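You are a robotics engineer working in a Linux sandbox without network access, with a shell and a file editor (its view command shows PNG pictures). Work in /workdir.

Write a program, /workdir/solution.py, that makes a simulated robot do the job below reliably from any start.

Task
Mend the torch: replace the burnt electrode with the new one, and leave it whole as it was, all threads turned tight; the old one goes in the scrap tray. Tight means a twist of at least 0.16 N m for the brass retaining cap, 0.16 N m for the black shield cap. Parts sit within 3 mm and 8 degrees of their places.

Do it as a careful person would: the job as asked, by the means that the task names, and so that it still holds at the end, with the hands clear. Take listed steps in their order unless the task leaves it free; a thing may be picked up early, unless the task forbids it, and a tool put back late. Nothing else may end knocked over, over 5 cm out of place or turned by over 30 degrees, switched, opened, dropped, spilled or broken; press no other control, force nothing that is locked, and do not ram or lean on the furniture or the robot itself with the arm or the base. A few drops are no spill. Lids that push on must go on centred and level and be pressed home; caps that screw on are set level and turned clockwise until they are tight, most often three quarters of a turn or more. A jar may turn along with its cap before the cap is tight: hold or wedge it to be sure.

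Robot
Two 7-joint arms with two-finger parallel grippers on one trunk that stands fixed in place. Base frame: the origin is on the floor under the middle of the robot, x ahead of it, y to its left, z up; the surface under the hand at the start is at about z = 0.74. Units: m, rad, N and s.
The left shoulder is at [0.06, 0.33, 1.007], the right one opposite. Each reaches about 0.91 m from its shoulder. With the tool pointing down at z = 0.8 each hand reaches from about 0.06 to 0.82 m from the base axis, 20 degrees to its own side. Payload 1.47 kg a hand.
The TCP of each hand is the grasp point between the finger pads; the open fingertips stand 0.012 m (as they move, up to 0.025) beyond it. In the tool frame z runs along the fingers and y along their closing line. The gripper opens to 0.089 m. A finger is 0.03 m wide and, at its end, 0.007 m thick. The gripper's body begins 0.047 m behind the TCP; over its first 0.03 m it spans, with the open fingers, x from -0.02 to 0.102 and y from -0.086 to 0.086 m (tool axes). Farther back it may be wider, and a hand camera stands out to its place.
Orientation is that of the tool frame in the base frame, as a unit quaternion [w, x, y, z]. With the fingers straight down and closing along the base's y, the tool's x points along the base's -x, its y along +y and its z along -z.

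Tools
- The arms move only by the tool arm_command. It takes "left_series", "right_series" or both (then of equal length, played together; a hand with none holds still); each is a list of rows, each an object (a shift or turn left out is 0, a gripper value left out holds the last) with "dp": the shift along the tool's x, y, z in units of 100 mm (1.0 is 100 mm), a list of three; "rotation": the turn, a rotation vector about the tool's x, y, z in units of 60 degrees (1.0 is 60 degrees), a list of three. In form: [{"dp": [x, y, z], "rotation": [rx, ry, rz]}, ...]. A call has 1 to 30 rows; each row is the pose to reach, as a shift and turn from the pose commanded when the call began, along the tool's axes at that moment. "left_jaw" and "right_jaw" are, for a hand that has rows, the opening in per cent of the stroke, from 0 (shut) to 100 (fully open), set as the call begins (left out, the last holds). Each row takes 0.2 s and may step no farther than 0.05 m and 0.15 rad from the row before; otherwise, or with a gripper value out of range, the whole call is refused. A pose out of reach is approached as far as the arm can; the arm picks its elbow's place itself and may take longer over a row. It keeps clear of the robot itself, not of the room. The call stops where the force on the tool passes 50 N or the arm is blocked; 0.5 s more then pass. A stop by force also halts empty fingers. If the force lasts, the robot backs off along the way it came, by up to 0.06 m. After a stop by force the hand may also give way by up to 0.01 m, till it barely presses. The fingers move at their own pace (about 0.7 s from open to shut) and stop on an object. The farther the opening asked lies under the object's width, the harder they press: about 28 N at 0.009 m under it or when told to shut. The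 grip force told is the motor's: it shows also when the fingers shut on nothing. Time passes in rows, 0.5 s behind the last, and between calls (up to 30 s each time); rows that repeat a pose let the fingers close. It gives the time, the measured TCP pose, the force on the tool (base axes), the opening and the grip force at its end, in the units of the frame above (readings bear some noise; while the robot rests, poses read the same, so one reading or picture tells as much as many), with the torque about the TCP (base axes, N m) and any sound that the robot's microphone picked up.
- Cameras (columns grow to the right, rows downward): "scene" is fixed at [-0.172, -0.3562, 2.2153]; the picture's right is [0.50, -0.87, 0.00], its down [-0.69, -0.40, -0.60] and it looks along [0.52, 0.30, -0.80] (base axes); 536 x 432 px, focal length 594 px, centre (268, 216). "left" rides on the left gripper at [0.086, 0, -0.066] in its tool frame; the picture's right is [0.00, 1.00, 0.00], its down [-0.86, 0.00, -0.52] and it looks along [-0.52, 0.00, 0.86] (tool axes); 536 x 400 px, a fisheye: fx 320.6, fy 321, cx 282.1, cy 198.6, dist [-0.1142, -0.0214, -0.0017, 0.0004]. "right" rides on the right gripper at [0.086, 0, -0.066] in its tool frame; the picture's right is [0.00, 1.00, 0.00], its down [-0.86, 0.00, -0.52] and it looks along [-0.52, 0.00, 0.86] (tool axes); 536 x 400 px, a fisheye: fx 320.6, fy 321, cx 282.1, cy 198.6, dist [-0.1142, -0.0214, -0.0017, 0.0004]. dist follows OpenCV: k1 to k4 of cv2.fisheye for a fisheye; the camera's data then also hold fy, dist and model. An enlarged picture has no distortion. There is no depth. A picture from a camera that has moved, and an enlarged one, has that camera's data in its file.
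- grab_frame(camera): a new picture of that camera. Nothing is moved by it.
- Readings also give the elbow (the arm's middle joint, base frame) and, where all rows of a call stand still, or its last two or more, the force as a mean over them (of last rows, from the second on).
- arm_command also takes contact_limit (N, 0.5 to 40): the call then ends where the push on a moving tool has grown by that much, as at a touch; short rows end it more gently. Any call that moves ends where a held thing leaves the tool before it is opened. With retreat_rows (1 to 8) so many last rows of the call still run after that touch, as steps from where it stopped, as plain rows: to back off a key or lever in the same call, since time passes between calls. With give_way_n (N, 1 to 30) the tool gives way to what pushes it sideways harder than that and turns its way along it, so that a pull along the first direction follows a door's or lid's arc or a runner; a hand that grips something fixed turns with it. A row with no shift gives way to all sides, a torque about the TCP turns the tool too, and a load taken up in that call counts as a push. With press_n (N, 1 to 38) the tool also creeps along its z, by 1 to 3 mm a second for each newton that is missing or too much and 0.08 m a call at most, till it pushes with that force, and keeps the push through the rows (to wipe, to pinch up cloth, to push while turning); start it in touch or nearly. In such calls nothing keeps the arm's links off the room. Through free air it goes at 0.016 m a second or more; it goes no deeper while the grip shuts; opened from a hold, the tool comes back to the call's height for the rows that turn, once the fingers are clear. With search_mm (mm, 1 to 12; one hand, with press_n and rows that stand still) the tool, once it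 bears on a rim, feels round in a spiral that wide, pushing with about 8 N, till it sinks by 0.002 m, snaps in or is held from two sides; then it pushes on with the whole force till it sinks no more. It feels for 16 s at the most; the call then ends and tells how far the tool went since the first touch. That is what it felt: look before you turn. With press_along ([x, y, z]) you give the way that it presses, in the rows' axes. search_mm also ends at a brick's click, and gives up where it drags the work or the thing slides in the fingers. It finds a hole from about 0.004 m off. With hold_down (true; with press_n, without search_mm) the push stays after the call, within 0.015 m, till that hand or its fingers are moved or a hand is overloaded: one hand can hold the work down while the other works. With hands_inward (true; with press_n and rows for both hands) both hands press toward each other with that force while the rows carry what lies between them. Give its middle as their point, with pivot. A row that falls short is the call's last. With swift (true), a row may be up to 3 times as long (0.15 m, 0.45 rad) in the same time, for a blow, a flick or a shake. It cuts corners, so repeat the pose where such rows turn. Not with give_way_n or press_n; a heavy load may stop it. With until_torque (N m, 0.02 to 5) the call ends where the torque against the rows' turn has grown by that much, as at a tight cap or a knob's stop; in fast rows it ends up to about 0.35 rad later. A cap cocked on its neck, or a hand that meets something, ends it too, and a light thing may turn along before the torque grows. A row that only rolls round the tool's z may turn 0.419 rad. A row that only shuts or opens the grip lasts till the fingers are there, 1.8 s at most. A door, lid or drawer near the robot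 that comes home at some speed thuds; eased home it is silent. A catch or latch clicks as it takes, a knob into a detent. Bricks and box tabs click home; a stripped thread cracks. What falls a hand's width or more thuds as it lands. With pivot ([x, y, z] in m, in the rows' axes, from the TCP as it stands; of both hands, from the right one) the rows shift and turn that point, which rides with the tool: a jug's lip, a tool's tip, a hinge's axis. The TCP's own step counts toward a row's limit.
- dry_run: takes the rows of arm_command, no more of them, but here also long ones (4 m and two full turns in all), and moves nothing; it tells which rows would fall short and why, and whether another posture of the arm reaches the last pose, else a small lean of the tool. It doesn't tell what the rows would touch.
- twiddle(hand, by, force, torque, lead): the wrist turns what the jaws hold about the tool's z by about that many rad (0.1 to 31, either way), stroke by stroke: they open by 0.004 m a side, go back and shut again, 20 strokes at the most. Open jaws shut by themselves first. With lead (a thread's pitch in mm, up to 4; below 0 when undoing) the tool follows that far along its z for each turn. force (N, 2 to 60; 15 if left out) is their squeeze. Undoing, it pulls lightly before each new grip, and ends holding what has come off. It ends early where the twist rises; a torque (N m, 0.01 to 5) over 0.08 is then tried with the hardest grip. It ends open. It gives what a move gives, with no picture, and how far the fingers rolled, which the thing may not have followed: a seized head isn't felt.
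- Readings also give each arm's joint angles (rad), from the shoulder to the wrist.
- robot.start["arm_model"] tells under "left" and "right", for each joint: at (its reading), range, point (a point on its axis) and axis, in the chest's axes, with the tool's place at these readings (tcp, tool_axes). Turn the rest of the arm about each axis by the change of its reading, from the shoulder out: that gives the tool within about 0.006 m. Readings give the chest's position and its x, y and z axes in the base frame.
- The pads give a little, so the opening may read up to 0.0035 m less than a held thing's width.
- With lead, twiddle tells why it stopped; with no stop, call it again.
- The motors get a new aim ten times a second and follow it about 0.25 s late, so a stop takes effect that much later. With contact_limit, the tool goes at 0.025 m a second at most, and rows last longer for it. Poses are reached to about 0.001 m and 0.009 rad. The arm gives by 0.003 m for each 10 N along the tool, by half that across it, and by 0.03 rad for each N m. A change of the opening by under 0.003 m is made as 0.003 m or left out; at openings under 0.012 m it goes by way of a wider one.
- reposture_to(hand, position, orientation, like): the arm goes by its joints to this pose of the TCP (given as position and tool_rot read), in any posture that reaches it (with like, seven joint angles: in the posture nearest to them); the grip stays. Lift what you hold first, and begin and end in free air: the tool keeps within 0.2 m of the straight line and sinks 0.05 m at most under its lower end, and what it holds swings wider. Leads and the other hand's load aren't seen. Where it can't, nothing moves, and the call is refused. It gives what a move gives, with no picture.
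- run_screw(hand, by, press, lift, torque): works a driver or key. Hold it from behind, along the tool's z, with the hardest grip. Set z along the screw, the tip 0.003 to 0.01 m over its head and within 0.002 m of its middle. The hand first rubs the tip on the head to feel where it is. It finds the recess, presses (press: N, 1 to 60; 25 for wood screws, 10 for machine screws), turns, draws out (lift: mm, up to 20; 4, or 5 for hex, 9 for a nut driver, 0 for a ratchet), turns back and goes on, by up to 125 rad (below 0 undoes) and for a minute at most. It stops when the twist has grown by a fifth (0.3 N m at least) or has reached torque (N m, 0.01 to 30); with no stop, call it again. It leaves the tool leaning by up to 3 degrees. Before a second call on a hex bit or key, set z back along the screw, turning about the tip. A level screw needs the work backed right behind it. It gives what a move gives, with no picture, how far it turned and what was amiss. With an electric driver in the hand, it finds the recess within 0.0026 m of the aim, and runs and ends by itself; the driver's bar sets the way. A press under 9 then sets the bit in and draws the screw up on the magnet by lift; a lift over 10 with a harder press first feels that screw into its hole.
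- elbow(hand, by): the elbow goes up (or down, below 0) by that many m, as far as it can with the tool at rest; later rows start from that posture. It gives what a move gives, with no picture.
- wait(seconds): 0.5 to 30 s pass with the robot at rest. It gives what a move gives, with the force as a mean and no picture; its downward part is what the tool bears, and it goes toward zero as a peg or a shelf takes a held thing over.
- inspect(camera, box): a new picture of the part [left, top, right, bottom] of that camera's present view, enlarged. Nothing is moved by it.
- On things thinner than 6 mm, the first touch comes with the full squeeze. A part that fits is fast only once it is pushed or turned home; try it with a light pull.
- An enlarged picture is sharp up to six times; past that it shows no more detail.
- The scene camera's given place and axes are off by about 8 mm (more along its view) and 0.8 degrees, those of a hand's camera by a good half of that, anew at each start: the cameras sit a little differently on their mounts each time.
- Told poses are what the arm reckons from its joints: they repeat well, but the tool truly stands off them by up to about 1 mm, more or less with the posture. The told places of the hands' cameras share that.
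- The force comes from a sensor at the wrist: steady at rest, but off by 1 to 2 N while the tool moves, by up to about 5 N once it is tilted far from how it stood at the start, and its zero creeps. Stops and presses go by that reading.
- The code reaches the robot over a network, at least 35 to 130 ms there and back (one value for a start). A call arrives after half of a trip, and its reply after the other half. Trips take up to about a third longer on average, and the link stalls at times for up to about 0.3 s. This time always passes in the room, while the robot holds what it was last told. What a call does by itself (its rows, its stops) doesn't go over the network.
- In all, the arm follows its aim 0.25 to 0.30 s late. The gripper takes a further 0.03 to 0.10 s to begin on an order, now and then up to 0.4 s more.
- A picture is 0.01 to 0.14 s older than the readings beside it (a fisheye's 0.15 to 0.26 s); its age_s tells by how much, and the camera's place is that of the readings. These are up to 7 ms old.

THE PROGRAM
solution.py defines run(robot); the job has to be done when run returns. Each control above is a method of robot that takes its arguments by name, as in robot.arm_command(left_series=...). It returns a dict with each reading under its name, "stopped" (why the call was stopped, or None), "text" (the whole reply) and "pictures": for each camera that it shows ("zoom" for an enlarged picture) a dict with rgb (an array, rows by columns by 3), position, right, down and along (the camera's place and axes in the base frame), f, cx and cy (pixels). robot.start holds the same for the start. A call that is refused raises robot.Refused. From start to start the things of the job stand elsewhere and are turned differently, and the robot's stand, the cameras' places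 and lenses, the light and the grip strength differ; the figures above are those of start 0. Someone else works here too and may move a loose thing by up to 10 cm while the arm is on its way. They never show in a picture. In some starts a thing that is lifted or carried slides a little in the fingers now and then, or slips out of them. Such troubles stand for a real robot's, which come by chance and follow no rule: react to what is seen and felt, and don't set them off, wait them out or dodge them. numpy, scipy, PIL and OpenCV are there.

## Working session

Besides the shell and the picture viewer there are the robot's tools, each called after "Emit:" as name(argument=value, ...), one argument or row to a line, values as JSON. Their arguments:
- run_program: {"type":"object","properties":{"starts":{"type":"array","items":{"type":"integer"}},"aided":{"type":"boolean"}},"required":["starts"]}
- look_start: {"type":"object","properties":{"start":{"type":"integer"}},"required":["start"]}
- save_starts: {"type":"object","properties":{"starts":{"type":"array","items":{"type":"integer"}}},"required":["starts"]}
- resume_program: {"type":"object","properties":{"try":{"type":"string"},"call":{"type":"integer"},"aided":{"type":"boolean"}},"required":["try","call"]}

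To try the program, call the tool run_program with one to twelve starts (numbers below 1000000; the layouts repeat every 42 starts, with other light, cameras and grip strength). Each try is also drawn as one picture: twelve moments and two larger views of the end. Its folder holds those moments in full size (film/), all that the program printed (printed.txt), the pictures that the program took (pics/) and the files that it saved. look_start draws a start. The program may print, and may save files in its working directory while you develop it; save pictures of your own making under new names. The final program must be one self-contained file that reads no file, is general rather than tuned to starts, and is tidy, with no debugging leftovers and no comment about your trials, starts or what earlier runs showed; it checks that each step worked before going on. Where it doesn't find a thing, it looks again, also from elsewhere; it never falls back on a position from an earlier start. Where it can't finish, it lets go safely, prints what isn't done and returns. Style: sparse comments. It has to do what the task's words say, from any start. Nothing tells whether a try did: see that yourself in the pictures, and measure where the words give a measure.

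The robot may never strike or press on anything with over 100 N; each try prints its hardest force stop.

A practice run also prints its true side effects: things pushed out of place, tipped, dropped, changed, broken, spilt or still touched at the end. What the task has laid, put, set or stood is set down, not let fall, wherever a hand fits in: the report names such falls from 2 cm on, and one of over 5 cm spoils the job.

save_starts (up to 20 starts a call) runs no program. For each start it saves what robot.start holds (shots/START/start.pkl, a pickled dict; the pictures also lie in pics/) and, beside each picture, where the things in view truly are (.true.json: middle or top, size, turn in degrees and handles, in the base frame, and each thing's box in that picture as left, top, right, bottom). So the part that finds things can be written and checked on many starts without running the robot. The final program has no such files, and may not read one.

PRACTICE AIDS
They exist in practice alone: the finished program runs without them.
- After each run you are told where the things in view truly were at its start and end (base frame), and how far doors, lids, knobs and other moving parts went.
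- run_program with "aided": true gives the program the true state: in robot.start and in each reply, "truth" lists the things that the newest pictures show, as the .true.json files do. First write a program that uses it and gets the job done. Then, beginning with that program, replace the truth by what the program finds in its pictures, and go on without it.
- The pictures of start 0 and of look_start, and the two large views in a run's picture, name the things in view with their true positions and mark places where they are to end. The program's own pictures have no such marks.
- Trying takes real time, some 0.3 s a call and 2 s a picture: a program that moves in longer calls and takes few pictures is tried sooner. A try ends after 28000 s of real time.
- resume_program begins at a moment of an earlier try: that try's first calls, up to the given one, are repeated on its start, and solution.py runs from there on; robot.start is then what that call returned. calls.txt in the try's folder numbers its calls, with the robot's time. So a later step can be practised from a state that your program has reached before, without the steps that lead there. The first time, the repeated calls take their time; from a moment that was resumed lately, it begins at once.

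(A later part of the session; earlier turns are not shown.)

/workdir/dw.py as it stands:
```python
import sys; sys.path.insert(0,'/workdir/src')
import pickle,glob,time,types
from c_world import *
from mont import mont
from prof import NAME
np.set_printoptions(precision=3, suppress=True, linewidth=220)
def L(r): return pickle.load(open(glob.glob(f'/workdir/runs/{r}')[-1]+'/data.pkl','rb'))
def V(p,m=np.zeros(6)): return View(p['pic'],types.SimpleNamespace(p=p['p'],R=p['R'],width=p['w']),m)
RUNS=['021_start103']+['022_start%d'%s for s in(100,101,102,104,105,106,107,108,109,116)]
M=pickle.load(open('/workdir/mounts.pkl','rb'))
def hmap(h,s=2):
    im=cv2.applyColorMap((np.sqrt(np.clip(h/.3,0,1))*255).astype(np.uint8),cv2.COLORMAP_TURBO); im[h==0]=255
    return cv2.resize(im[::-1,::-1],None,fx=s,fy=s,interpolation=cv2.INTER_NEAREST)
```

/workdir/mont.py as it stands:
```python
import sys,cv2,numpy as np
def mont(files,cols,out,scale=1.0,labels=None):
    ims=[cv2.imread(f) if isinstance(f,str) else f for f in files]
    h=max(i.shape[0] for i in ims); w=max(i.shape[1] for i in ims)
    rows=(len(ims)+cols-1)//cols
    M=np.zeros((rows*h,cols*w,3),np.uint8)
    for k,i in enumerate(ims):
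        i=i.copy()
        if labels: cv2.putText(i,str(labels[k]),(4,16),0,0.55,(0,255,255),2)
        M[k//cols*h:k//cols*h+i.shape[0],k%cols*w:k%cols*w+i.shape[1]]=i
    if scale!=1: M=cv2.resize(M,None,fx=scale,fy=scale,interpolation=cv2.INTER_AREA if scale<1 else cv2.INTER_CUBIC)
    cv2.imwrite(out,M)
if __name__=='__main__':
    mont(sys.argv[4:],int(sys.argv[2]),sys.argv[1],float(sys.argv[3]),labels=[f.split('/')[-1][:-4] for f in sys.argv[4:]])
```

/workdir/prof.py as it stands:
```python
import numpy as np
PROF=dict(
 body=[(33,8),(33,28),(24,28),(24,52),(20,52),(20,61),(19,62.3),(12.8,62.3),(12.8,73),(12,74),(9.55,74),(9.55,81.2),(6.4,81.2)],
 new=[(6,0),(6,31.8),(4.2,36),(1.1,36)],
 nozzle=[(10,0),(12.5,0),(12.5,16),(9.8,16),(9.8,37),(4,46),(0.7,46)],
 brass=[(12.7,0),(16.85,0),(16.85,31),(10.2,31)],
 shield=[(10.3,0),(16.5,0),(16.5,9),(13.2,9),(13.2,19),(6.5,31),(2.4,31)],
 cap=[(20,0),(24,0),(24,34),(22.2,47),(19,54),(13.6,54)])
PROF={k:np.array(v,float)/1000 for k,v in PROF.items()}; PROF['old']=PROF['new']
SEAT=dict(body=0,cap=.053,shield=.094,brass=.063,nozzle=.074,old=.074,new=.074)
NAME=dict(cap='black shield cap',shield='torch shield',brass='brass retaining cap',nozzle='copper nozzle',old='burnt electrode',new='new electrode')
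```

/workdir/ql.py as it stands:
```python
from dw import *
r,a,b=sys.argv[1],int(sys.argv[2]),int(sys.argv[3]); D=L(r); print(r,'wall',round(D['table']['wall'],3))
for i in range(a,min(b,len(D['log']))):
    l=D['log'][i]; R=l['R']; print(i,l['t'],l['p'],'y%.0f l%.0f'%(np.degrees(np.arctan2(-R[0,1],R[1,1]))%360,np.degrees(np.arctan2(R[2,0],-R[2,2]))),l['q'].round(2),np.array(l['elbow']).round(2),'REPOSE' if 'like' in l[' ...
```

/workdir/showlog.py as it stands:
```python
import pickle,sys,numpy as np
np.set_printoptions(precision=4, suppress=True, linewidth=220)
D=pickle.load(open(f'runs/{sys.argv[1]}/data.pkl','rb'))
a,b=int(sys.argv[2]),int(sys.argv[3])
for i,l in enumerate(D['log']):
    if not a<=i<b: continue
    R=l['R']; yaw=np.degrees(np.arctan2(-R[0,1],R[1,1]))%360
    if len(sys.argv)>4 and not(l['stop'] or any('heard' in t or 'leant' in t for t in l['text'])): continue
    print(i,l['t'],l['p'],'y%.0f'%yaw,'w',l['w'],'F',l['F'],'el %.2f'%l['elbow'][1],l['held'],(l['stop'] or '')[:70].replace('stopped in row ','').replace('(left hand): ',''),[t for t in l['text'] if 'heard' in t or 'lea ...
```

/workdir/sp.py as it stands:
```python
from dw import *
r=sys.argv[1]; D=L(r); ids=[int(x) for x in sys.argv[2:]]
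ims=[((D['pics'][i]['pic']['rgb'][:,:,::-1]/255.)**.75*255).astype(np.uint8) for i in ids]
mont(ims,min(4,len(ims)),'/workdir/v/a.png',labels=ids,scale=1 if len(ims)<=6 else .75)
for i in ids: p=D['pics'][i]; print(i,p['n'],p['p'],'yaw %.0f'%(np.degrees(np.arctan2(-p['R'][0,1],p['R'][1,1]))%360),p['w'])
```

Emit:
run_program(
  starts=[42,44,47,55,56,60],
  aided=true,
)

```text
start 42: the program ran to its end; ended at 531 s after 322 calls; force stops 0; side effects: plasma spent was dropped, not set down; picture: runs/029_start42/film.png
truly, at the start (base frame, m): new electrode middle [0.69, -0.012, 0.758], turned -116.0 degrees; torch shield middle [0.65, 0.16, 0.85], turned -90.0 degrees; black shield cap middle [0.65, 0.16, 0.82], turned -90.0 degrees; plasma scrap top [0.608, 0.027, 0.744], turned -74.0 degrees; blue wire guide middle [0.605, -0.174, 0.755], turned -90.0 degrees; drive roll middle [0.61, -0.088, 0.747], turned -90.0 degrees
truly, at the end (base frame, m): new electrode middle [0.69, -0.012, 0.758], turned -116.0 degrees; copper nozzle middle [0.458, 0.049, 0.751], turned -58.0 degrees; torch shield middle [0.474, 0.128, 0.753], turned -35.0 degrees; brass retaining cap middle [0.538, 0.257, 0.755], turned 103.0 degrees; black shield cap middle [0.458, 0.224, 0.767], turned -5.0 degrees; burnt electrode middle [0.586, 0.088, 0.746], turned 52.0 degrees; plasma scrap top [0.608, 0.027, 0.744], turned -74.0 degrees; drive roll middle [0.61, -0.088, 0.747], turned -90.0 degrees; scrap tray middle [0.608, 0.027, 0.752], turned -74.0 degrees; blue wire guide middle [0.605, -0.174, 0.755], turned -90.0 degrees; drive roll middle [0.69, -0.088, 0.747], turned -90.0 degrees; white wire guide middle [0.665, -0.17, 0.755], turned -90.0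 degrees; brass wire guide middle [0.725, -0.173, 0.755], turned -90.0 degrees; black roll knob middle [0.785, -0.09, 0.749], turned -90.0 degrees; black roll knob middle [0.785, -0.16, 0.749], turned -90.0 degrees
DROP shield [-112   95  124]
Looking for it again: x.
  found shield [-147  105   13] tilt 109/108 err 1 0.71 1
DROP nozzle [-106   39  179]
Looking for it again: x.
  found nozzle [-67  24  10] tilt 99/97 err 2 0.63 1
[c148 p41] bad width 0.0377
  found nozzle [-63   2  11] tilt 97/97 err 1 0.60 1
[c160 p48] bad width 0.0252
  found nozzle [-63 -11  10] tilt 100/97 err 1 0.60 1
[c188 p60] bad width 0.0385
  found nozzle [-65 -14  10] tilt 99/97 err 1 0.63 1
[c202 p67] bad width 0.0366
  found nozzle [-67 -20  11] tilt 98/97 err 1 0.64 1
DROP burnt  [-24 -70 179]
Looking for it again: x.
  found burnt  [-64 -72   5] tilt 91/90 err 1 0.71 1
Stopped: the hand cannot get at the burnt electrode. Not done: scrap the burnt electrode, fit the new electrode, fit the nozzle, fit the brass retaining cap, fit the shield, fit the black shield cap.
t 530.7 calls 236 pics 83 reposes 13

start 44: the program ran to its end; ended at 420 s after 242 calls; force stops 0; side effects: plasma spent was dropped, not set down; picture: runs/029_start44/film.png
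truly, at the start (base frame, m): new electrode middle [0.649, 0.246, 0.758], turned 54.0 degrees; torch shield middle [0.6, 0.16, 0.85], turned -90.0 degrees; black shield cap middle [0.6, 0.16, 0.82], turned -90.0 degrees; plasma scrap top [0.751, 0.156, 0.744], turned 149.0 degrees; drive roll middle [0.56, -0.088, 0.747], turned -90.0 degrees; blue wire guide middle [0.555, -0.174, 0.755], turned -90.0 degrees
truly, at the end (base frame, m): new electrode middle [0.649, 0.246, 0.758], turned 54.0 degrees; copper nozzle middle [0.52, 0.272, 0.763], turned -89.0 degrees; torch shield middle [0.425, 0.11, 0.755], turned -90.0 degrees; brass retaining cap middle [0.408, 0.192, 0.755], turned 48.0 degrees; black shield cap middle [0.49, 0.178, 0.764], turned 180.0 degrees; burnt electrode middle [0.683, 0.139, 0.746], turned -125.0 degrees; plasma scrap top [0.751, 0.156, 0.744], turned 149.0 degrees; drive roll middle [0.64, -0.088, 0.747], turned -90.0 degrees; drive roll middle [0.56, -0.088, 0.747], turned -90.0 degrees; black roll knob middle [0.735, -0.09, 0.749], turned -90.0 degrees; white wire guide middle [0.615, -0.17, 0.755], turned -90.0 degrees; blue wire guide middle [0.555, -0.174, 0.755], turned -90.0 degrees; brass wire guide middle [0.675, -0.173, 0.755], turned -90.0 degrees; scrap tray middle [0.751, 0.156, 0.752], turned 149.0 degrees; black roll knob middle [0.735, -0.16, 0.749], turned -90.0 degrees; leaflet middle [0.955, 0.15, 0.873], turned -88.0 degrees
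DROP black  [-15   1 179]
Looking for it again: x.
  found black  [-155    6   27] tilt 180/180 err 1 0.79 1
DROP shield [  0   0 167]
Looking for it again: x.
DROP brass  [  0   0 140]
Looking for it again: x.
DROP burnt  [ 57  -3 179]
Looking for it again: x.
  found burnt  [ 82 -21   6] tilt 90/90 err 1 0.76 2
Stopped: the hand cannot get at the burnt electrode. Not done: scrap the burnt electrode, fit the new electrode, fit the nozzle, fit the brass retaining cap, fit the shield, fit the black shield cap.
t 420.0 calls 190 pics 48 reposes 9

start 47: the program ran to its end; ended at 802 s after 477 calls; force stops 0; side effects: none; picture: runs/029_start47/film.png
truly, at the start (base frame, m): new electrode middle [0.528, 0.106, 0.758], turned -151.0 degrees; torch shield middle [0.6, 0.16, 0.85], turned -90.0 degrees; black shield cap middle [0.6, 0.16, 0.82], turned -90.0 degrees; plasma scrap top [0.589, 0.006, 0.744], turned -88.0 degrees; drive roll middle [0.56, -0.088, 0.747], turned -90.0 degrees; blue wire guide middle [0.555, -0.174, 0.755], turned -90.0 degrees; white wire guide middle [0.615, -0.17, 0.755], turned -90.0 degrees; scrap tray middle [0.589, 0.006, 0.752], turned -88.0 degrees; drive roll middle [0.64, -0.088, 0.747], turned -90.0 degrees; brass wire guide middle [0.675, -0.173, 0.755], turned -90.0 degrees; black roll knob middle [0.735, -0.09, 0.749], turned -90.0 degrees; black roll knob middle [0.735, -0.16, 0.749], turned -90.0 degrees
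truly, at the end (base frame, m): copper nozzle middle [0.6, 0.16, 0.837], turned -137.0 degrees; torch shield middle [0.6, 0.16, 0.85], turned -90.0 degrees; brass retaining cap middle [0.6, 0.16, 0.819], turned 113.0 degrees; black shield cap middle [0.6, 0.16, 0.82], turned 82.0 degrees; burnt electrode middle [0.593, 0.008, 0.762], turned -90.0 degrees; plasma scrap top [0.589, 0.006, 0.744], turned -88.0 degrees; scrap tray middle [0.589, 0.006, 0.752], turned -88.0 degrees; pressure arm middle [0.568, -0.582, 0.752], turned -90.0 degrees; drive roll middle [0.56, -0.088, 0.747], turned -90.0 degrees; drive roll middle [0.64, -0.088, 0.747], turned -90.0 degrees; pressure arm middle [0.663, -0.582, 0.752], turned -90.0 degrees; leaflet middle [0.916, 0.082, 0.873], turned -98.0 degrees; black roll knob middle [0.735, -0.09, 0.749], turned -90.0 degrees; blue wire guide middle [0.555, -0.174, 0.755], turned -90.0 degrees; white wire guide middle [0.615, -0.17, 0.755], turned -90.0 degrees; brass wire guide middle [0.675, -0.173, 0.755], turned -90.0 degrees
DROP burnt  [  0   0 148]
Looking for it again: x.
DROP new el [-72 -53  56]
Looking for it again: x.
  found new el [-72 -53  18] tilt 0/0 err 1 0.72 1
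DROP nozzle [-94  95 179]
Looking for it again: x.
  found nozzle [-144  100   12] tilt 96/97 err 1 0.66 1
DROP brass  [-175   80  115]
Looking for it again: x.
  found brass  [-174   82   15] tilt 0/0 err 1 0.88 1
The brass retaining cap is turned to 0.28 N m.
DROP black  [-111   31  148]
Looking for it again: x.
  found black  [-194  -99   24] tilt 90/90 err 1 0.77 1
The black shield cap is turned to 0.28 N m.
The torch is mended.
t 801.8 calls 373 pics 99 reposes 11

start 55: the program ran to its end; ended at 494 s after 304 calls; force stops 0; side effects: none; picture: runs/029_start55/film.png
truly, at the start (base frame, m): new electrode middle [0.647, 0.121, 0.758], turned -178.0 degrees; torch shield middle [0.55, 0.16, 0.85], turned -90.0 degrees; black shield cap middle [0.55, 0.16, 0.82], turned -90.0 degrees; plasma scrap top [0.553, 0.018, 0.744], turned -66.0 degrees; drive roll middle [0.51, -0.088, 0.747], turned -90.0 degrees; blue wire guide middle [0.505, -0.174, 0.755], turned -90.0 degrees; white wire guide middle [0.565, -0.17, 0.755], turned -90.0 degrees; scrap tray middle [0.553, 0.018, 0.752], turned -66.0 degrees; drive roll middle [0.59, -0.088, 0.747], turned -90.0 degrees; brass wire guide middle [0.625, -0.172, 0.755], turned -90.0 degrees; black roll knob middle [0.685, -0.09, 0.749], turned -90.0 degrees; black roll knob middle [0.685, -0.16, 0.749], turned -90.0 degrees
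truly, at the end (base frame, m): new electrode middle [0.373, 0.239, 0.758], turned 138.0 degrees; copper nozzle middle [0.438, 0.096, 0.763], turned -90.0 degrees; torch shield middle [0.438, 0.256, 0.755], turned -89.0 degrees; brass retaining cap middle [0.373, 0.13, 0.755], turned 102.0 degrees; black shield cap middle [0.438, 0.176, 0.767], turned 45.0 degrees; burnt electrode middle [0.554, 0.018, 0.75], turned -61.0 degrees; plasma scrap top [0.553, 0.018, 0.744], turned -66.0 degrees; pressure arm middle [0.518, -0.582, 0.752], turned -90.0 degrees; scrap tray middle [0.553, 0.018, 0.752], turned -66.0 degrees; pressure arm middle [0.613, -0.582, 0.752], turned -90.0 degrees; drive roll middle [0.51, -0.088, 0.747], turned -90.0 degrees; drive roll middle [0.59, -0.088, 0.747], turned -90.0 degrees; blue wire guide middle [0.505, -0.174, 0.755], turned -90.0 degrees
DROP black  [  0   0 154]
Looking for it again: x.
DROP nozzle [  0   0 144]
Looking for it again: x.
DROP burnt  [  0   0 150]
Looking for it again: x.
  found burnt  [132   2   6] tilt 89/90 err 1 0.71 2
DROP new el [ 40 -15 179]
Looking for it again: x.
  found new el [165 -45   5] tilt 92/90 err 1 0.64 1
[c221 p67] SOUND ['the left forearm leant on something, up to 43 N'] [0.3716 0.1299 0.9114]
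Stopped: the arm is blocked. Not done: fit the new electrode, fit the nozzle, fit the brass retaining cap, fit the shield, fit the black shield cap.
t 493.8 calls 231 pics 69 reposes 8

start 56: the program ran to its end; ended at 1005 s after 585 calls; force stops 0; side effects: none; picture: runs/029_start56/film.png
truly, at the start (base frame, m): new electrode middle [0.555, 0.361, 0.758], turned -99.0 degrees; torch shield middle [0.6, 0.26, 0.85], turned -90.0 degrees; black shield cap middle [0.6, 0.26, 0.82], turned -90.0 degrees; plasma scrap top [0.55, 0.111, 0.744], turned 128.0 degrees; blue wire guide middle [0.555, -0.074, 0.755], turned -90.0 degrees; drive roll middle [0.56, 0.012, 0.747], turned -90.0 degrees; scrap tray middle [0.55, 0.111, 0.752], turned 128.0 degrees; white wire guide middle [0.615, -0.07, 0.755], turned -90.0 degrees; drive roll middle [0.64, 0.012, 0.747], turned -90.0 degrees; brass wire guide middle [0.675, -0.073, 0.755], turned -90.0 degrees
truly, at the end (base frame, m): copper nozzle middle [0.6, 0.26, 0.837], turned -91.0 degrees; torch shield middle [0.6, 0.26, 0.85], turned 168.0 degrees; brass retaining cap middle [0.6, 0.26, 0.819], turned 37.0 degrees; black shield cap middle [0.6, 0.26, 0.82], turned 52.0 degrees; burnt electrode middle [0.553, 0.112, 0.762], turned -135.0 degrees; plasma scrap top [0.55, 0.111, 0.744], turned 128.0 degrees; scrap tray middle [0.55, 0.111, 0.752], turned 128.0 degrees; drive roll middle [0.56, 0.012, 0.747], turned -90.0 degrees; drive roll middle [0.64, 0.012, 0.747], turned -90.0 degrees; blue wire guide middle [0.555, -0.074, 0.755], turned -90.0 degrees; white wire guide middle [0.615, -0.07, 0.755], turned -90.0 degrees; pressure arm middle [0.568, -0.482, 0.752], turned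 -90.0 degrees; black roll knob middle [0.735, 0.01, 0.749], turned -90.0 degrees; leaflet middle [0.849, 0.259, 0.873], turned -94.0 degrees; brass wire guide middle [0.675, -0.073, 0.755], turned -90.0 degrees; black roll knob middle [0.735, -0.06, 0.749], turned -90.0 degrees
DROP black  [  0   0 126]
Looking for it again: x.
DROP shield [-77  39 179]
Looking for it again: x.
  found shield [-81  40  15] tilt 0/0 err 1 0.81 5
DROP brass  [-111  -63  133]
Looking for it again: x.
  found brass  [-137 -143   15] tilt 180/180 err 1 0.84 1
DROP nozzle [-192  -31   97]
Looking for it again: x.
  found nozzle [-192  -31   23] tilt 0/0 err 1 0.69 1
DROP new el [-45 100  82]
Looking for it again: x.
  found new el [-23  90   5] tilt 91/90 err 1 0.62 1
  found brass  [-100  -55   16] tilt 90/90 err 0 0.76 2
  found brass  [-207  -32   16] tilt 90/90 err 1 0.58 1
The brass retaining cap is turned to 0.27 N m.
The black shield cap is turned to 0.29 N m.
The torch is mended.
t 1004.6 calls 440 pics 140 reposes 18

start 60: the program ran to its end; ended at 636 s after 399 calls; force stops 0; side effects: none; picture: runs/029_start60/film.png
truly, at the start (base frame, m): new electrode middle [0.664, 0.149, 0.758], turned 70.0 degrees; torch shield middle [0.65, 0.26, 0.85], turned -90.0 degrees; black shield cap middle [0.65, 0.26, 0.82], turned -90.0 degrees; plasma scrap top [0.583, 0.109, 0.744], turned 87.0 degrees; blue wire guide middle [0.605, -0.074, 0.755], turned -90.0 degrees; drive roll middle [0.61, 0.012, 0.747], turned -90.0 degrees; scrap tray middle [0.583, 0.109, 0.752], turned 87.0 degrees; white wire guide middle [0.665, -0.07, 0.755], turned -90.0 degrees; drive roll middle [0.69, 0.012, 0.747], turned -90.0 degrees; brass wire guide middle [0.725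, -0.073, 0.755], turned -90.0 degrees; black roll knob middle [0.785, 0.01, 0.749], turned -90.0 degrees; black roll knob middle [0.785, -0.06, 0.749], turned -90.0 degrees
truly, at the end (base frame, m): new electrode middle [0.424, 0.277, 0.746], turned 30.0 degrees; copper nozzle middle [0.474, 0.324, 0.763], turned -91.0 degrees; torch shield middle [0.537, 0.356, 0.755], turned -90.0 degrees; brass retaining cap middle [0.474, 0.229, 0.755], turned 102.0 degrees; black shield cap middle [0.538, 0.277, 0.767], turned 45.0 degrees; burnt electrode middle [0.582, 0.108, 0.762], turned -90.0 degrees; plasma scrap top [0.583, 0.109, 0.744], turned 87.0 degrees; scrap tray middle [0.583, 0.109, 0.752], turned 87.0 degrees; pressure arm middle [0.618, -0.482, 0.752], turned -90.0 degrees; drive roll middle [0.61, 0.012, 0.747], turned -90.0 degrees; pressure arm middle [0.713, -0.482, 0.752], turned -90.0 degrees; drive roll middle [0.69, 0.012, 0.747], turned -90.0 degrees; blue wire guide middle [0.605, -0.074, 0.755], turned -90.0 degrees
DROP black  [  0   0 116]
Looking for it again: x.
DROP new el [  13 -111  154]
Looking for it again: x.
  found new el [  36 -110    6] tilt 89/90 err 2 0.62 1
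  found new el [-225   16    5] tilt 91/90 err 1 0.52 14
  found new el [-224   17    5] tilt 91/90 err 1 0.58 1
Stopped: no clear spot was found for the new electrode. Not done: fit the new electrode, fit the nozzle, fit the brass retaining cap, fit the shield, fit the black shield cap.
While letting go: no clear spot was found for the new electrode.
t 636.2 calls 269 pics 128 reposes 11
```

```bash
cd /workdir && tail -22 runs/029_start55/say.txt; python ql.py 029_start55 196 231
```

```text
[c196 p61]   match new electrode [0.6987 0.1195 0.746 ] [ 0.9648 -0.2621 -0.022 ] [0.5762] 1.0
[c197 p62]   match new electrode [0.7335 0.1098 0.746 ] [-0.9667  0.2555  0.014 ] [0.6397] 0.93333334
[c197 p62]   match new electrode [0.6996 0.1187 0.7465] [ 0.9674 -0.253  -0.0143] [0.4906] 0.93333334
[c200 p63]   match new electrode [0.7337 0.1097 0.746 ] [-0.9663  0.2571  0.0115] [0.6339] 0.6666667
[c200 p63]   match new electrode [0.7    0.1186 0.7464] [ 0.9671 -0.2542 -0.0142] [0.5014] 0.6666667
[c206 p63] choose 0 150 ((array([0.3846, 0.0547, 0.7703]), 240, 26), np.int64(3))
[c208 p63] gap new electrode 8.778e-05 [ 0.2 -0.1  0.1]
[c210 p64]   match new electrode [0.3993 0.079  0.746 ] [-0.509  -0.8607  0.0052] [0.6843] 0.8666667
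[c210 p64]   match new electrode [0.3812 0.0481 0.7462] [ 0.5057  0.8625 -0.0173] [0.4854] 0.87708336
[c210 p64] HANDLE new electrode fit_on False
[c213 p64] choose 0 26 ((array([0.3851, 0.0549, 0.7706]), np.float64(59.40154432480503), -28), np.int64(1))
[c213 p65]   match new electrode [0.3984 0.0779 0.746 ] [-0.5062 -0.8611  0.048 ] [0.5887] 1.0
[c213 p65]   match new electrode [0.3814 0.0489 0.7477] [ 0.5054  0.8595 -0.0761] [0.5004] 1.0
[c214 p66]   match new electrode [0.3983 0.0775 0.746 ] [-0.508  -0.861   0.0257] [0.5851] 0.8
[c214 p66]   match new electrode [0.3828 0.0511 0.7469] [ 0.5093  0.8591 -0.0515] [0.5495] 0.6666667
[c217 p67]   match new electrode [0.3979 0.0772 0.746 ] [-0.5089 -0.8607  0.0129] [0.6273] 0.6
[c217 p67]   match new electrode [0.3824 0.0509 0.7465] [ 0.5116  0.8586 -0.0324] [0.6179] 0.4
[c221 p67] SOUND ['the left forearm leant on something, up to 43 N'] [0.3716 0.1299 0.9114]
[c225 p67] choose 10 150 ((array([0.3622, 0.2197, 0.7693]), 240, 58), np.int64(3))
[c227 p67] gap new electrode 0.002124 [ 0.5 -0.2  0. ]
[c229 p68]   match new electrode [0.3736 0.2393 0.74  ] [0. 0. 1.] [0.7584] 0.8
[c229 p68]   match new electrode [0.3734 0.2386 0.776 ] [ 0.  0. -1.] [0.602] 0.6
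029_start55 wall 0.492
196 427.2 [0.705 0.118 0.794] y165 l25 [ 0.89  0.83 -0.64  1.69  0.93  0.43 -0.54] [0.24 0.16 1.17]  0.0267 
197 428.7 [0.706 0.117 0.794] y165 l25 [ 0.89  0.84 -0.64  1.68  0.93  0.43 -0.53] [0.24 0.16 1.17]  0.0267 
198 430.5 [0.706 0.117 0.77 ] y165 l25 [ 0.88  0.89 -0.62  1.66  0.99  0.41 -0.58] [0.25 0.15 1.16]  0.0267 
199 431.7 [0.706 0.117 0.771] y165 l25 [ 0.88  0.89 -0.62  1.66  0.99  0.41 -0.58] [0.25 0.15 1.16]  0.0267 
200 433.1 [0.706 0.117 0.771] y165 l25 [ 0.88  0.89 -0.62  1.66  0.99  0.41 -0.58] [0.25 0.15 1.16]  0.0267 
201 434.1 [0.706 0.117 0.771] y165 l25 [ 0.88  0.89 -0.62  1.66  0.99  0.4  -0.58] [0.25 0.15 1.16]  0.0116 
202 438.3 [0.706 0.117 0.92 ] y165 l25 [ 1.02  0.67 -0.86  1.65  0.74  0.67 -0.38] [0.2  0.17 1.22]  0.0116 
203 441.1 [0.559 0.15  1.047] y240 l-0 [ 0.36  0.18 -0.01  1.59  0.    1.37  1.39] [0.16 0.29 1.29] REPOSE 0.0116 
204 442.8 [0.384 0.055 0.919] y240 l26 [ 0.68  0.03  0.23  2.16 -0.46  1.17  2.19] [0.1  0.28 1.3 ] REPOSE 0.0116 
205 444.0 [0.385 0.054 0.92 ] y240 l26 [ 0.68  0.03  0.23  2.16 -0.46  1.17  2.19] [0.1  0.28 1.3 ]  0.0116 
206 446.2 [0.384 0.055 0.8  ] y240 l26 [ 0.68  0.26  0.2   2.25 -0.62  0.9   2.38] [0.15 0.24 1.28]  0.0116 
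207 448.8 [0.385 0.054 0.77 ] y240 l26 [ 0.7   0.34  0.18  2.25 -0.67  0.85  2.44] [0.17 0.23 1.27]  0.0116 10 (left hand): the force on the to
208 449.7 [0.385 0.055 0.771] y240 l26 [ 0.69  0.34  0.18  2.25 -0.67  0.85  2.44] [0.17 0.23 1.27]  0.0267 
209 451.1 [0.385 0.055 0.821] y240 l26 [ 0.68  0.22  0.21  2.25 -0.58  0.95  2.35] [0.14 0.25 1.28]  0.0267 
210 453.2 [0.385 0.055 0.92 ] y240 l26 [ 0.68  0.03  0.23  2.16 -0.46  1.17  2.19] [0.1  0.28 1.3 ]  0.0267 
211 458.3 [0.385 0.055 0.92 ] y93 l-18 [ 0.76  0.09  0.05  2.05 -0.22  1.25 -0.62] [0.11 0.27 1.29]  0.0267 
212 460.3 [0.385 0.054 0.92 ] y59 l-28 [ 0.8   0.05  0.12  2.15 -0.5   1.19 -0.93] [0.1  0.28 1.3 ]  0.0267 
213 462.1 [0.384 0.054 0.796] y60 l-28 [ 0.86  0.28  0.04  2.24 -0.61  0.91 -0.74] [0.14 0.23 1.27]  0.0267 
214 463.6 [0.384 0.054 0.796] y60 l-28 [ 0.86  0.28  0.04  2.24 -0.61  0.91 -0.74] [0.14 0.23 1.27]  0.0267 
215 465.6 [0.384 0.053 0.771] y60 l-28 [ 0.86  0.35  0.04  2.24 -0.64  0.86 -0.7 ] [0.16 0.22 1.26]  0.0267 
216 466.8 [0.384 0.053 0.771] y60 l-28 [ 0.86  0.35  0.04  2.24 -0.64  0.86 -0.7 ] [0.16 0.22 1.26]  0.0267 
217 468.2 [0.384 0.053 0.771] y60 l-28 [ 0.86  0.35  0.04  2.24 -0.64  0.86 -0.7 ] [0.16 0.22 1.26]  0.0267 
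218 469.2 [0.384 0.053 0.771] y60 l-28 [ 0.86  0.35  0.04  2.24 -0.64  0.86 -0.7 ] [0.16 0.22 1.26]  0.012 
219 472.6 [0.384 0.053 0.92 ] y60 l-28 [ 0.84  0.05  0.09  2.15 -0.49  1.19 -0.92] [0.1  0.28 1.3 ]  0.012 
220 476.0 [0.372 0.13  0.911] y142 l8 [ 0.74 -0.36 -0.17  2.61 -0.08  0.76 -0.03] [0.02 0.37 1.3 ] REPOSE 0.012 and): the arm was blocked (forearm 
221 478.0 [0.372 0.13  0.92 ] y142 l8 [ 0.74 -0.38 -0.17  2.6  -0.07  0.78 -0.04] [0.02 0.38 1.3 ]  0.012 
222 480.6 [0.56  0.15  1.047] y240 l-0 [ 0.35  0.18 -0.01  1.59  0.    1.37  1.39] [0.16 0.29 1.29] REPOSE 0.012 
223 482.8 [0.362 0.22  0.92 ] y240 l58 [ 0.89 -0.15  0.06  2.56 -0.9   1.4   2.48] [0.06 0.32 1.3 ] REPOSE 0.012 
224 484.0 [0.362 0.22  0.92 ] y240 l58 [ 0.89 -0.15  0.06  2.56 -0.89  1.4   2.47] [0.06 0.32 1.3 ]  0.0116 
225 486.4 [0.362 0.22  0.799] y240 l58 [ 0.86  0.22  0.05  2.55 -1.03  1.19  2.78] [0.13 0.24 1.28]  0.0116 
226 488.8 [0.362 0.22  0.771] y240 l58 [ 0.86  0.32  0.04  2.52 -1.06  1.15  2.84] [0.15 0.22 1.27]  0.0116 9 (left hand): the force on the too
227 489.8 [0.362 0.22  0.771] y240 l58 [ 0.86  0.32  0.04  2.52 -1.06  1.15  2.84] [0.15 0.22 1.27]  0.0267 
228 491.2 [0.362 0.22  0.821] y240 l58 [ 0.86  0.14  0.06  2.56 -1.    1.22  2.72] [0.12 0.26 1.29]  0.0267 
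229 492.2 [0.362 0.22  0.821] y240 l58 [ 0.86  0.15  0.06  2.56 -1.    1.22  2.72] [0.12 0.26 1.29]  0.0267 
230 493.8 [0.362 0.22  0.92 ] y240 l58 [ 0.86 -0.15  0.09  2.56 -0.89  1.4   2.47] [0.06 0.32 1.3 ]  0.0267 
```

View /workdir/runs/029_start55/film.png

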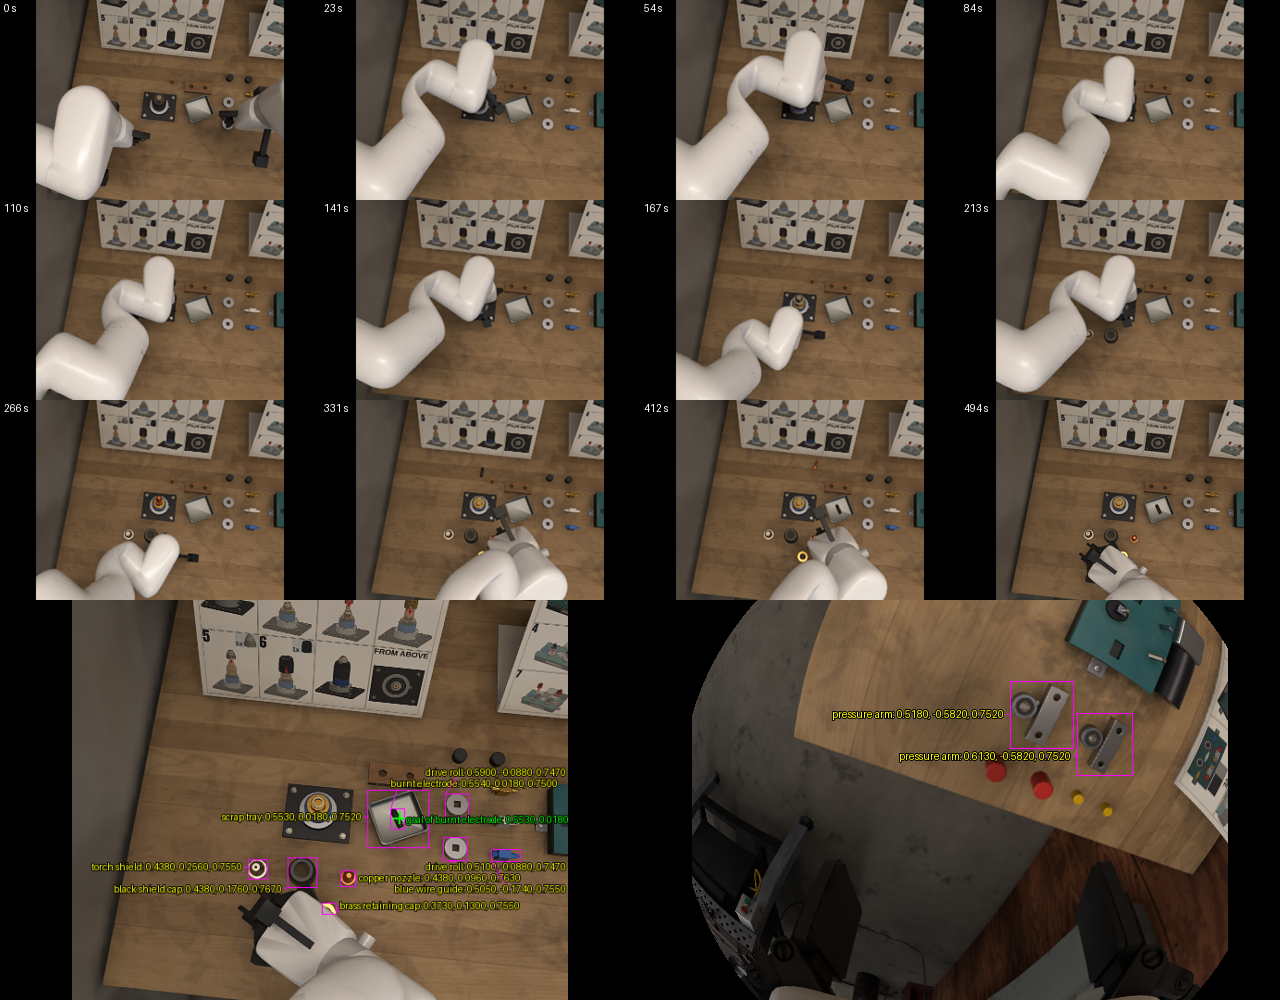

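```bash
cd /workdir && grep -v "  match" runs/029_start60/say.txt | tail -42 | cut -c1-210; echo; grep -v "  match" runs/029_start42/say.txt | tail -42 | cut -c1-210; cat dw.py
```

```text
[c155 p34] tray [0.5815 0.1079 0.74  ] [0.581  0.1078 0.744 ]
[c155 p34] HANDLE new electrode fit_on False
[c156 p34] choose 0 65 ((array([0.6631, 0.1484, 0.779 ]), 90, 0), np.int64(3))
[c164 p37] SOUND ['heard: thud'] [0.6638 0.1485 0.9198]
[c166 p37] find new electrode [array([0.6639, 0.1486, 0.9197])]
[c169 p42] examined [0.6855 0.1519 0.74  ] (np.float64(0.62352818108579), array([0.6677, 0.1491, 0.746 ]), array([0.9997, 0.0184, 0.0187]))
[c169 p42] found new electrode [0.6856 0.1494 0.7463] [0.9997 0.0184 0.0187] 0.6235 1
[c169 p42] HANDLE new electrode fit_on False
[c170 p42] choose 0 21 ((array([0.6856, 0.1494, 0.7665]), np.float64(181.05179095786363), 0), np.int64(1))
[c179 p45] choose 0 150 ((array([0.4258, 0.2754, 0.766 ]), 120, -2), np.int64(3))
[c181 p46] gap new electrode 0.001103 [-0.4  0.2  0.1]
[c183 p47] HANDLE new electrode fit_on False
[c185 p47] choose 0 42 ((array([0.4303, 0.2671, 0.7706]), np.float64(119.77189167788114), -28), np.int64(1))
[c189 p50] find new electrode [array([0.4253, 0.2756, 0.7464])]
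[c193 p54] examined [0.4253 0.2756 0.7464] (np.float64(0.5150498439944844), array([0.4154, 0.2917, 0.746 ]), array([ 0.5028, -0.8643, -0.01  ]))
[c199 p60] examined [ 0.8455 -0.0441  0.74  ] (np.float64(0.5150498439944844), array([0.4154, 0.2917, 0.746 ]), array([ 0.5028, -0.8643, -0.01  ]))
[c201 p64] examined [ 0.8535 -0.0841  0.74  ] (np.float64(0.5150498439944844), array([0.4154, 0.2917, 0.746 ]), array([ 0.5028, -0.8643, -0.01  ]))
[c203 p68] examined [ 0.8735 -0.1281  0.74  ] (np.float64(0.5150498439944844), array([0.4154, 0.2917, 0.746 ]), array([ 0.5028, -0.8643, -0.01  ]))
[c206 p73] examined [0.7575 0.5279 0.74  ] (np.float64(0.5150498439944844), array([0.4154, 0.2917, 0.746 ]), array([ 0.5028, -0.8643, -0.01  ]))
[c209 p77] examined [ 0.9535 -0.0321  0.74  ] (np.float64(0.5150498439944844), array([0.4154, 0.2917, 0.746 ]), array([ 0.5028, -0.8643, -0.01  ]))
[c212 p81] examined [0.5975 0.2879 0.74  ] (np.float64(0.5150498439944844), array([0.4154, 0.2917, 0.746 ]), array([ 0.5028, -0.8643, -0.01  ]))
[c216 p86] examined [0.8335 0.0079 0.74  ] (np.float64(0.5150498439944844), array([0.4154, 0.2917, 0.746 ]), array([ 0.5028, -0.8643, -0.01  ]))
[c220 p91] examined [ 0.9095 -0.0441  0.74  ] (np.float64(0.5150498439944844), array([0.4154, 0.2917, 0.746 ]), array([ 0.5028, -0.8643, -0.01  ]))
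[c222 p95] examined [ 1.0095 -0.0281  0.74  ] (np.float64(0.5150498439944844), array([0.4154, 0.2917, 0.746 ]), array([ 0.5028, -0.8643, -0.01  ]))
[c225 p100] examined [0.7975 0.5239 0.74  ] (np.float64(0.5150498439944844), array([0.4154, 0.2917, 0.746 ]), array([ 0.5028, -0.8643, -0.01  ]))
[c228 p105] examined [ 0.8215 -0.0681  0.74  ] (np.float64(0.5150498439944844), array([0.4154, 0.2917, 0.746 ]), array([ 0.5028, -0.8643, -0.01  ]))
[c229 p107] examined [0.4775 0.3239 0.74  ] (np.float64(0.5150498439944844), array([0.4154, 0.2917, 0.746 ]), array([ 0.5028, -0.8643, -0.01  ]))
[c231 p111] examined [0.7375 0.1759 0.74  ] (np.float64(0.5150498439944844), array([0.4154, 0.2917, 0.746 ]), array([ 0.5028, -0.8643, -0.01  ]))
[c232 p112] found new electrode [0.4244 0.2762 0.7458] [ 0.5028 -0.8643 -0.01  ] 0.515 14
[c232 p112] HANDLE new electrode fit_on False
[c233 p112] choose 0 42 ((array([0.4244, 0.2762, 0.7662]), np.float64(120.18814760895138), 0), np.int64(1))
[c241 p115] choose 0 150 ((array([0.4257, 0.2757, 0.766 ]), 120, -2), np.int64(3))
[c243 p116] gap new electrode 0.000972 [-0.6  0.1  0.4]
[c245 p117] HANDLE new electrode fit_on False
[c247 p117] choose 0 43 ((array([0.4304, 0.2682, 0.7706]), np.float64(119.75873616230598), -28), np.int64(1))
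[c251 p120] find new electrode [array([0.4252, 0.2765, 0.7464])]
[c255 p124] examined [0.4252 0.2765 0.7464] (np.float64(0.5764270667879419), array([0.4157, 0.2927, 0.746 ]), array([ 0.4926, -0.8699, -0.0255]))
[c255 p124] found new electrode [0.4246 0.2771 0.7455] [ 0.4926 -0.8699 -0.0255] 0.5764 1
[c255 p124] HANDLE new electrode fit_on False
[c257 p124] choose 0 42 ((array([0.4246, 0.2771, 0.7657]), np.float64(119.5223228016495), 0), np.int64(1))
[c264 p127] choose None 0 False
[c264 p127] choose None 0 False

[c141 p38] found nozzle [0.5823 0.1846 0.7507] [ 0.359  -0.9196 -0.1597] 0.6271 1
[c141 p38] HANDLE nozzle park False
[c142 p38] choose 0 6 ((array([0.5823, 0.1846, 0.7733]), np.float64(201.32764690248234), 0), np.int64(1))
[c148 p41] bad width 0.0377
[c149 p41] find nozzle [array([0.5824, 0.1844, 0.7514])]
[c152 p45] examined [0.5824 0.1844 0.7514] (np.float64(0.5991001934957516), array([0.5792, 0.1846, 0.7544]), array([ 0.2971, -0.948 , -0.1139]))
[c152 p45] found nozzle [0.5861 0.1628 0.7517] [ 0.2971 -0.948  -0.1139] 0.5991 1
[c152 p45] HANDLE nozzle park False
[c154 p45] choose 0 1 ((array([0.5861, 0.1628, 0.7746]), np.float64(17.398361290727394), 0), np.int64(0))
[c160 p48] bad width 0.0252
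[c161 p48] find nozzle [array([0.5862, 0.1633, 0.7513])]
[c166 p52] examined [0.5862 0.1633 0.7513] (np.float64(0.5977894044006684), array([0.5794, 0.1707, 0.7544]), array([ 0.3037, -0.9383, -0.1655]))
[c166 p52] found nozzle [0.5863 0.1492 0.7505] [ 0.3037 -0.9383 -0.1655] 0.5978 1
[c166 p52] HANDLE nozzle park False
[c166 p52] choose None 0 False
[c166 p52] HANDLE black shield cap park False
[c167 p52] choose 0 12 ((array([0.5379, 0.1764, 0.773 ]), 195, 0), np.int64(2))
[c175 p55] choose 0 150 ((array([0.4579, 0.2239, 0.7731]), 90, 0), np.int64(3))
[c177 p56] gap black shield cap 9.217e-05 [ 0.7  0.3 -0.1]
[c179 p57] HANDLE nozzle park False
[c182 p57] choose 0 18 ((array([0.5695, 0.1437, 0.7684]), np.float64(197.93482870621597), 45), np.int64(1))
[c188 p60] bad width 0.0385
[c189 p60] find nozzle [array([0.5865, 0.1489, 0.7512])]
[c194 p64] examined [0.5865 0.1489 0.7512] (np.float64(0.6251247101698476), array([0.5741, 0.1658, 0.7544]), array([ 0.4533, -0.8785, -0.1511]))
[c194 p64] found nozzle [0.5845 0.1456 0.7509] [ 0.4533 -0.8785 -0.1511] 0.6251 1
[c194 p64] HANDLE nozzle park False
[c196 p64] choose 0 26 ((array([0.5654, 0.1357, 0.7696]), np.float64(27.29360748961659), -25), np.int64(1))
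[c202 p67] bad width 0.0366
[c203 p67] find nozzle [array([0.5843, 0.1449, 0.7513])]
[c208 p71] examined [0.5843 0.1449 0.7513] (np.float64(0.6443648201723768), array([0.5698, 0.159 , 0.7544]), array([ 0.5645, -0.813 , -0.1429]))
[c208 p71] found nozzle [0.5828 0.1403 0.7511] [ 0.5645 -0.813  -0.1429] 0.6444 1
[c208 p71] HANDLE nozzle park False
[c210 p71] choose 0 27 ((array([0.5828, 0.1403, 0.7739]), np.float64(34.77239742975746), 0), np.int64(1))
[c218 p74] choose 0 140 ((array([0.4577, 0.0486, 0.7753]), 120, 0), np.int64(3))
[c220 p75] gap nozzle -0.0009011 [ 0.9 -0.1 -0.2]
[c222 p76] HANDLE burnt electrode scrap True
[c230 p77] SOUND ['heard: thud'] [0.6057 0.0326 0.9199]
[c232 p77] find burnt electrode [array([0.6057, 0.0326, 0.92  ])]
[c235 p82] examined [0.5819 0.0923 0.74  ] (np.float64(0.7102858353268252), array([0.5998, 0.0771, 0.746 ]), array([-0.7806,  0.6247, -0.0222]))
[c235 p82] found burnt electrode [0.5857 0.0883 0.7456] [-0.7806  0.6247 -0.0222] 0.7103 1
[c235 p82] HANDLE burnt electrode scrap False
[c235 p82] choose None 0 False
import sys; sys.path.insert(0,'/workdir/src')
import pickle,glob,time,types
from c_world import *
from mont import mont
from prof import NAME
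np.set_printoptions(precision=3, suppress=True, linewidth=220)
def L(r): return pickle.load(open(glob.glob(f'/workdir/runs/{r}')[-1]+'/data.pkl','rb'))
def V(p,m=np.zeros(6)): return View(p['pic'],types.SimpleNamespace(p=p['p'],R=p['R'],width=p['w']),m)
RUNS=['021_start103']+['022_start%d'%s for s in(100,101,102,104,105,106,107,108,109,116)]
M=pickle.load(open('/workdir/mounts.pkl','rb'))
def hmap(h,s=2):
    im=cv2.applyColorMap((np.sqrt(np.clip(h/.3,0,1))*255).astype(np.uint8),cv2.COLORMAP_TURBO); im[h==0]=255
    return cv2.resize(im[::-1,::-1],None,fx=s,fy=s,interpolation=cv2.INTER_NEAREST)
```

```bash
cd /workdir && python showlog.py 029_start42 141 150; python showlog.py 029_start42 182 190; python showlog.py 029_start42 196 204;  python showlog.py 029_start60 183 191; grep "c18[5-9] " runs/029_start60/say.txt | cut -c1-200; python sp.py 029_start42 39 40 41 59 60 67
```

```text
141 313.9 [0.5825 0.1849 0.9199] y201 w 0.04 F [ 0.2 -0.1 -0.4] el 0.30 None  
142 315.7 [0.5817 0.1843 0.809 ] y202 w 0.064 F [ 0.  -0.1 -0.2] el 0.29 None  
143 317.1 [0.5818 0.1843 0.8093] y202 w 0.064 F [ 0.   0.  -0.2] el 0.29 None  
144 319.5 [0.5823 0.1839 0.7746] y202 w 0.064 F [ 0.4  0.1 -0.6] el 0.29 None  
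145 320.7 [0.5822 0.184  0.7747] y202 w 0.064 F [ 0.4  0.  -0.7] el 0.29 None  
146 322.1 [0.5822 0.1839 0.7747] y202 w 0.064 F [ 0.5  0.  -0.7] el 0.29 None  
147 323.8 [0.5848 0.1842 0.7814] y201 w 0.0377 F [-2.2  0.8 10.4] el 0.29 None  
148 326.1 [0.5846 0.1843 0.7814] y201 w 0.064 F [ 0.4  0.  -0.4] el 0.29 None  
149 327.9 [0.5824 0.184  0.9202] y201 w 0.064 F [ 0.3  0.  -0.4] el 0.30 None  
182 407.8 [0.5688 0.143  0.809 ] y198 w 0.064 F [ 0.7  0.4 -0.4] el 0.27 None  
183 409.2 [0.5688 0.143  0.8091] y198 w 0.064 F [ 0.8  0.1 -0.4] el 0.27 None  
184 411.8 [0.5693 0.1437 0.7693] y198 w 0.064 F [0.6 0.3 0.1] el 0.26 None  
185 413.0 [0.5693 0.1437 0.7695] y198 w 0.064 F [0.6 0.3 0. ] el 0.26 None  
186 414.4 [0.5693 0.1437 0.7695] y198 w 0.064 F [0.7 0.2 0.1] el 0.26 None  
187 415.9 [0.5662 0.1424 0.7725] y197 w 0.0385 F [-9.6  1.6  8.6] el 0.26 None  
188 417.9 [0.566  0.1427 0.7728] y197 w 0.0644 F [ 0.4  0.2 -0.2] el 0.26 None  
189 419.7 [0.5694 0.144  0.92  ] y197 w 0.0644 F [ 0.8  0.5 -0.2] el 0.30 None  
196 439.7 [0.5649 0.1359 0.8087] y27 w 0.064 F [ 0.7  0.1 -0.3] el 0.28 None  
197 441.2 [0.5649 0.1359 0.8089] y27 w 0.064 F [ 0.7 -0.1 -0.1] el 0.28 None  
198 443.8 [0.5659 0.1349 0.7705] y27 w 0.064 F [ 0.6 -0.2  0.1] el 0.26 None  
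199 444.9 [0.5659 0.1348 0.7703] y27 w 0.064 F [ 0.4 -0.2 -0.1] el 0.26 None  
200 446.4 [0.5659 0.1348 0.7704] y27 w 0.064 F [ 0.4 -0.2 -0.1] el 0.26 None  
201 448.1 [0.5631 0.1335 0.7737] y26 w 0.0366 F [-7.1  1.   8.4] el 0.26 None  
202 450.1 [0.5628 0.1338 0.7738] y26 w 0.064 F [ 0.5  0.1 -0.5] el 0.26 None  
203 451.9 [0.5646 0.1355 0.9199] y27 w 0.064 F [ 0.7  0.2 -0.5] el 0.29 None  
183 388.3 [0.4255 0.2759 0.9197] y120 w 0.0265 F [-0.2 -0.1 -0.1] el 0.33 None  
184 390.1 [0.4303 0.2672 0.9202] y120 w 0.0265 F [0.  0.3 0.1] el 0.31 None  
185 392.0 [0.4287 0.2675 0.7956] y120 w 0.0265 F [0.  0.2 0.3] el 0.30 None  
186 393.4 [0.4299 0.2673 0.7957] y120 w 0.0265 F [-0.1  0.   0.3] el 0.30 None  
187 395.4 [0.4297 0.2668 0.77  ] y120 w 0.0265 F [-0.1  0.   0.1] el 0.29 None  
188 396.6 [0.4298 0.2668 0.7702] y120 w 0.0265 F [0.2 0.  0.3] el 0.29 None  
189 398.6 [0.4301 0.2669 0.9199] y120 w 0.0265 F [-0.1  0.1  0.1] el 0.31 None  
190 401.4 [0.3502 0.4049 0.9801] y120 w 0.0 F [-0.5 -0.5 -0.4] el 0.37 None  
[c185 p47] choose 0 42 ((array([0.4303, 0.2671, 0.7706]), np.float64(119.77189167788114), -28), np.int64(1))
[c185 p48]   match new electrode [0.4156 0.291  0.746 ] [ 0.4966 -0.8665  0.0515] [0.611] 0.93333334
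[c185 p48]   match new electrode [0.4326 0.2611 0.7479] [-0.4933  0.8686 -0.0474] [0.4568] 0.93333334
[c186 p49]   match new electrode [0.4163 0.2912 0.746 ] [ 0.4972 -0.8673  0.023 ] [0.4097] 0.6
[c186 p49]   match new electrode [0.4324 0.2632 0.7468] [-0.4946  0.8688 -0.0229] [0.3002] 0.53333336
[c189 p50]   match new electrode [0.4168 0.2913 0.746 ] [ 0.4936 -0.8696  0.0126] [0.2369] 0.26666668
[c189 p50] find new electrode [array([0.4253, 0.2756, 0.7464])]
39 142 [0.583 0.185 0.92 ] yaw 201 0.04
40 143 [0.582 0.184 0.809] yaw 202 0.064
41 146 [0.582 0.184 0.775] yaw 202 0.064
59 183 [0.569 0.143 0.809] yaw 198 0.064
60 186 [0.569 0.144 0.769] yaw 198 0.064
67 200 [0.566 0.135 0.77 ] yaw 27 0.064
```

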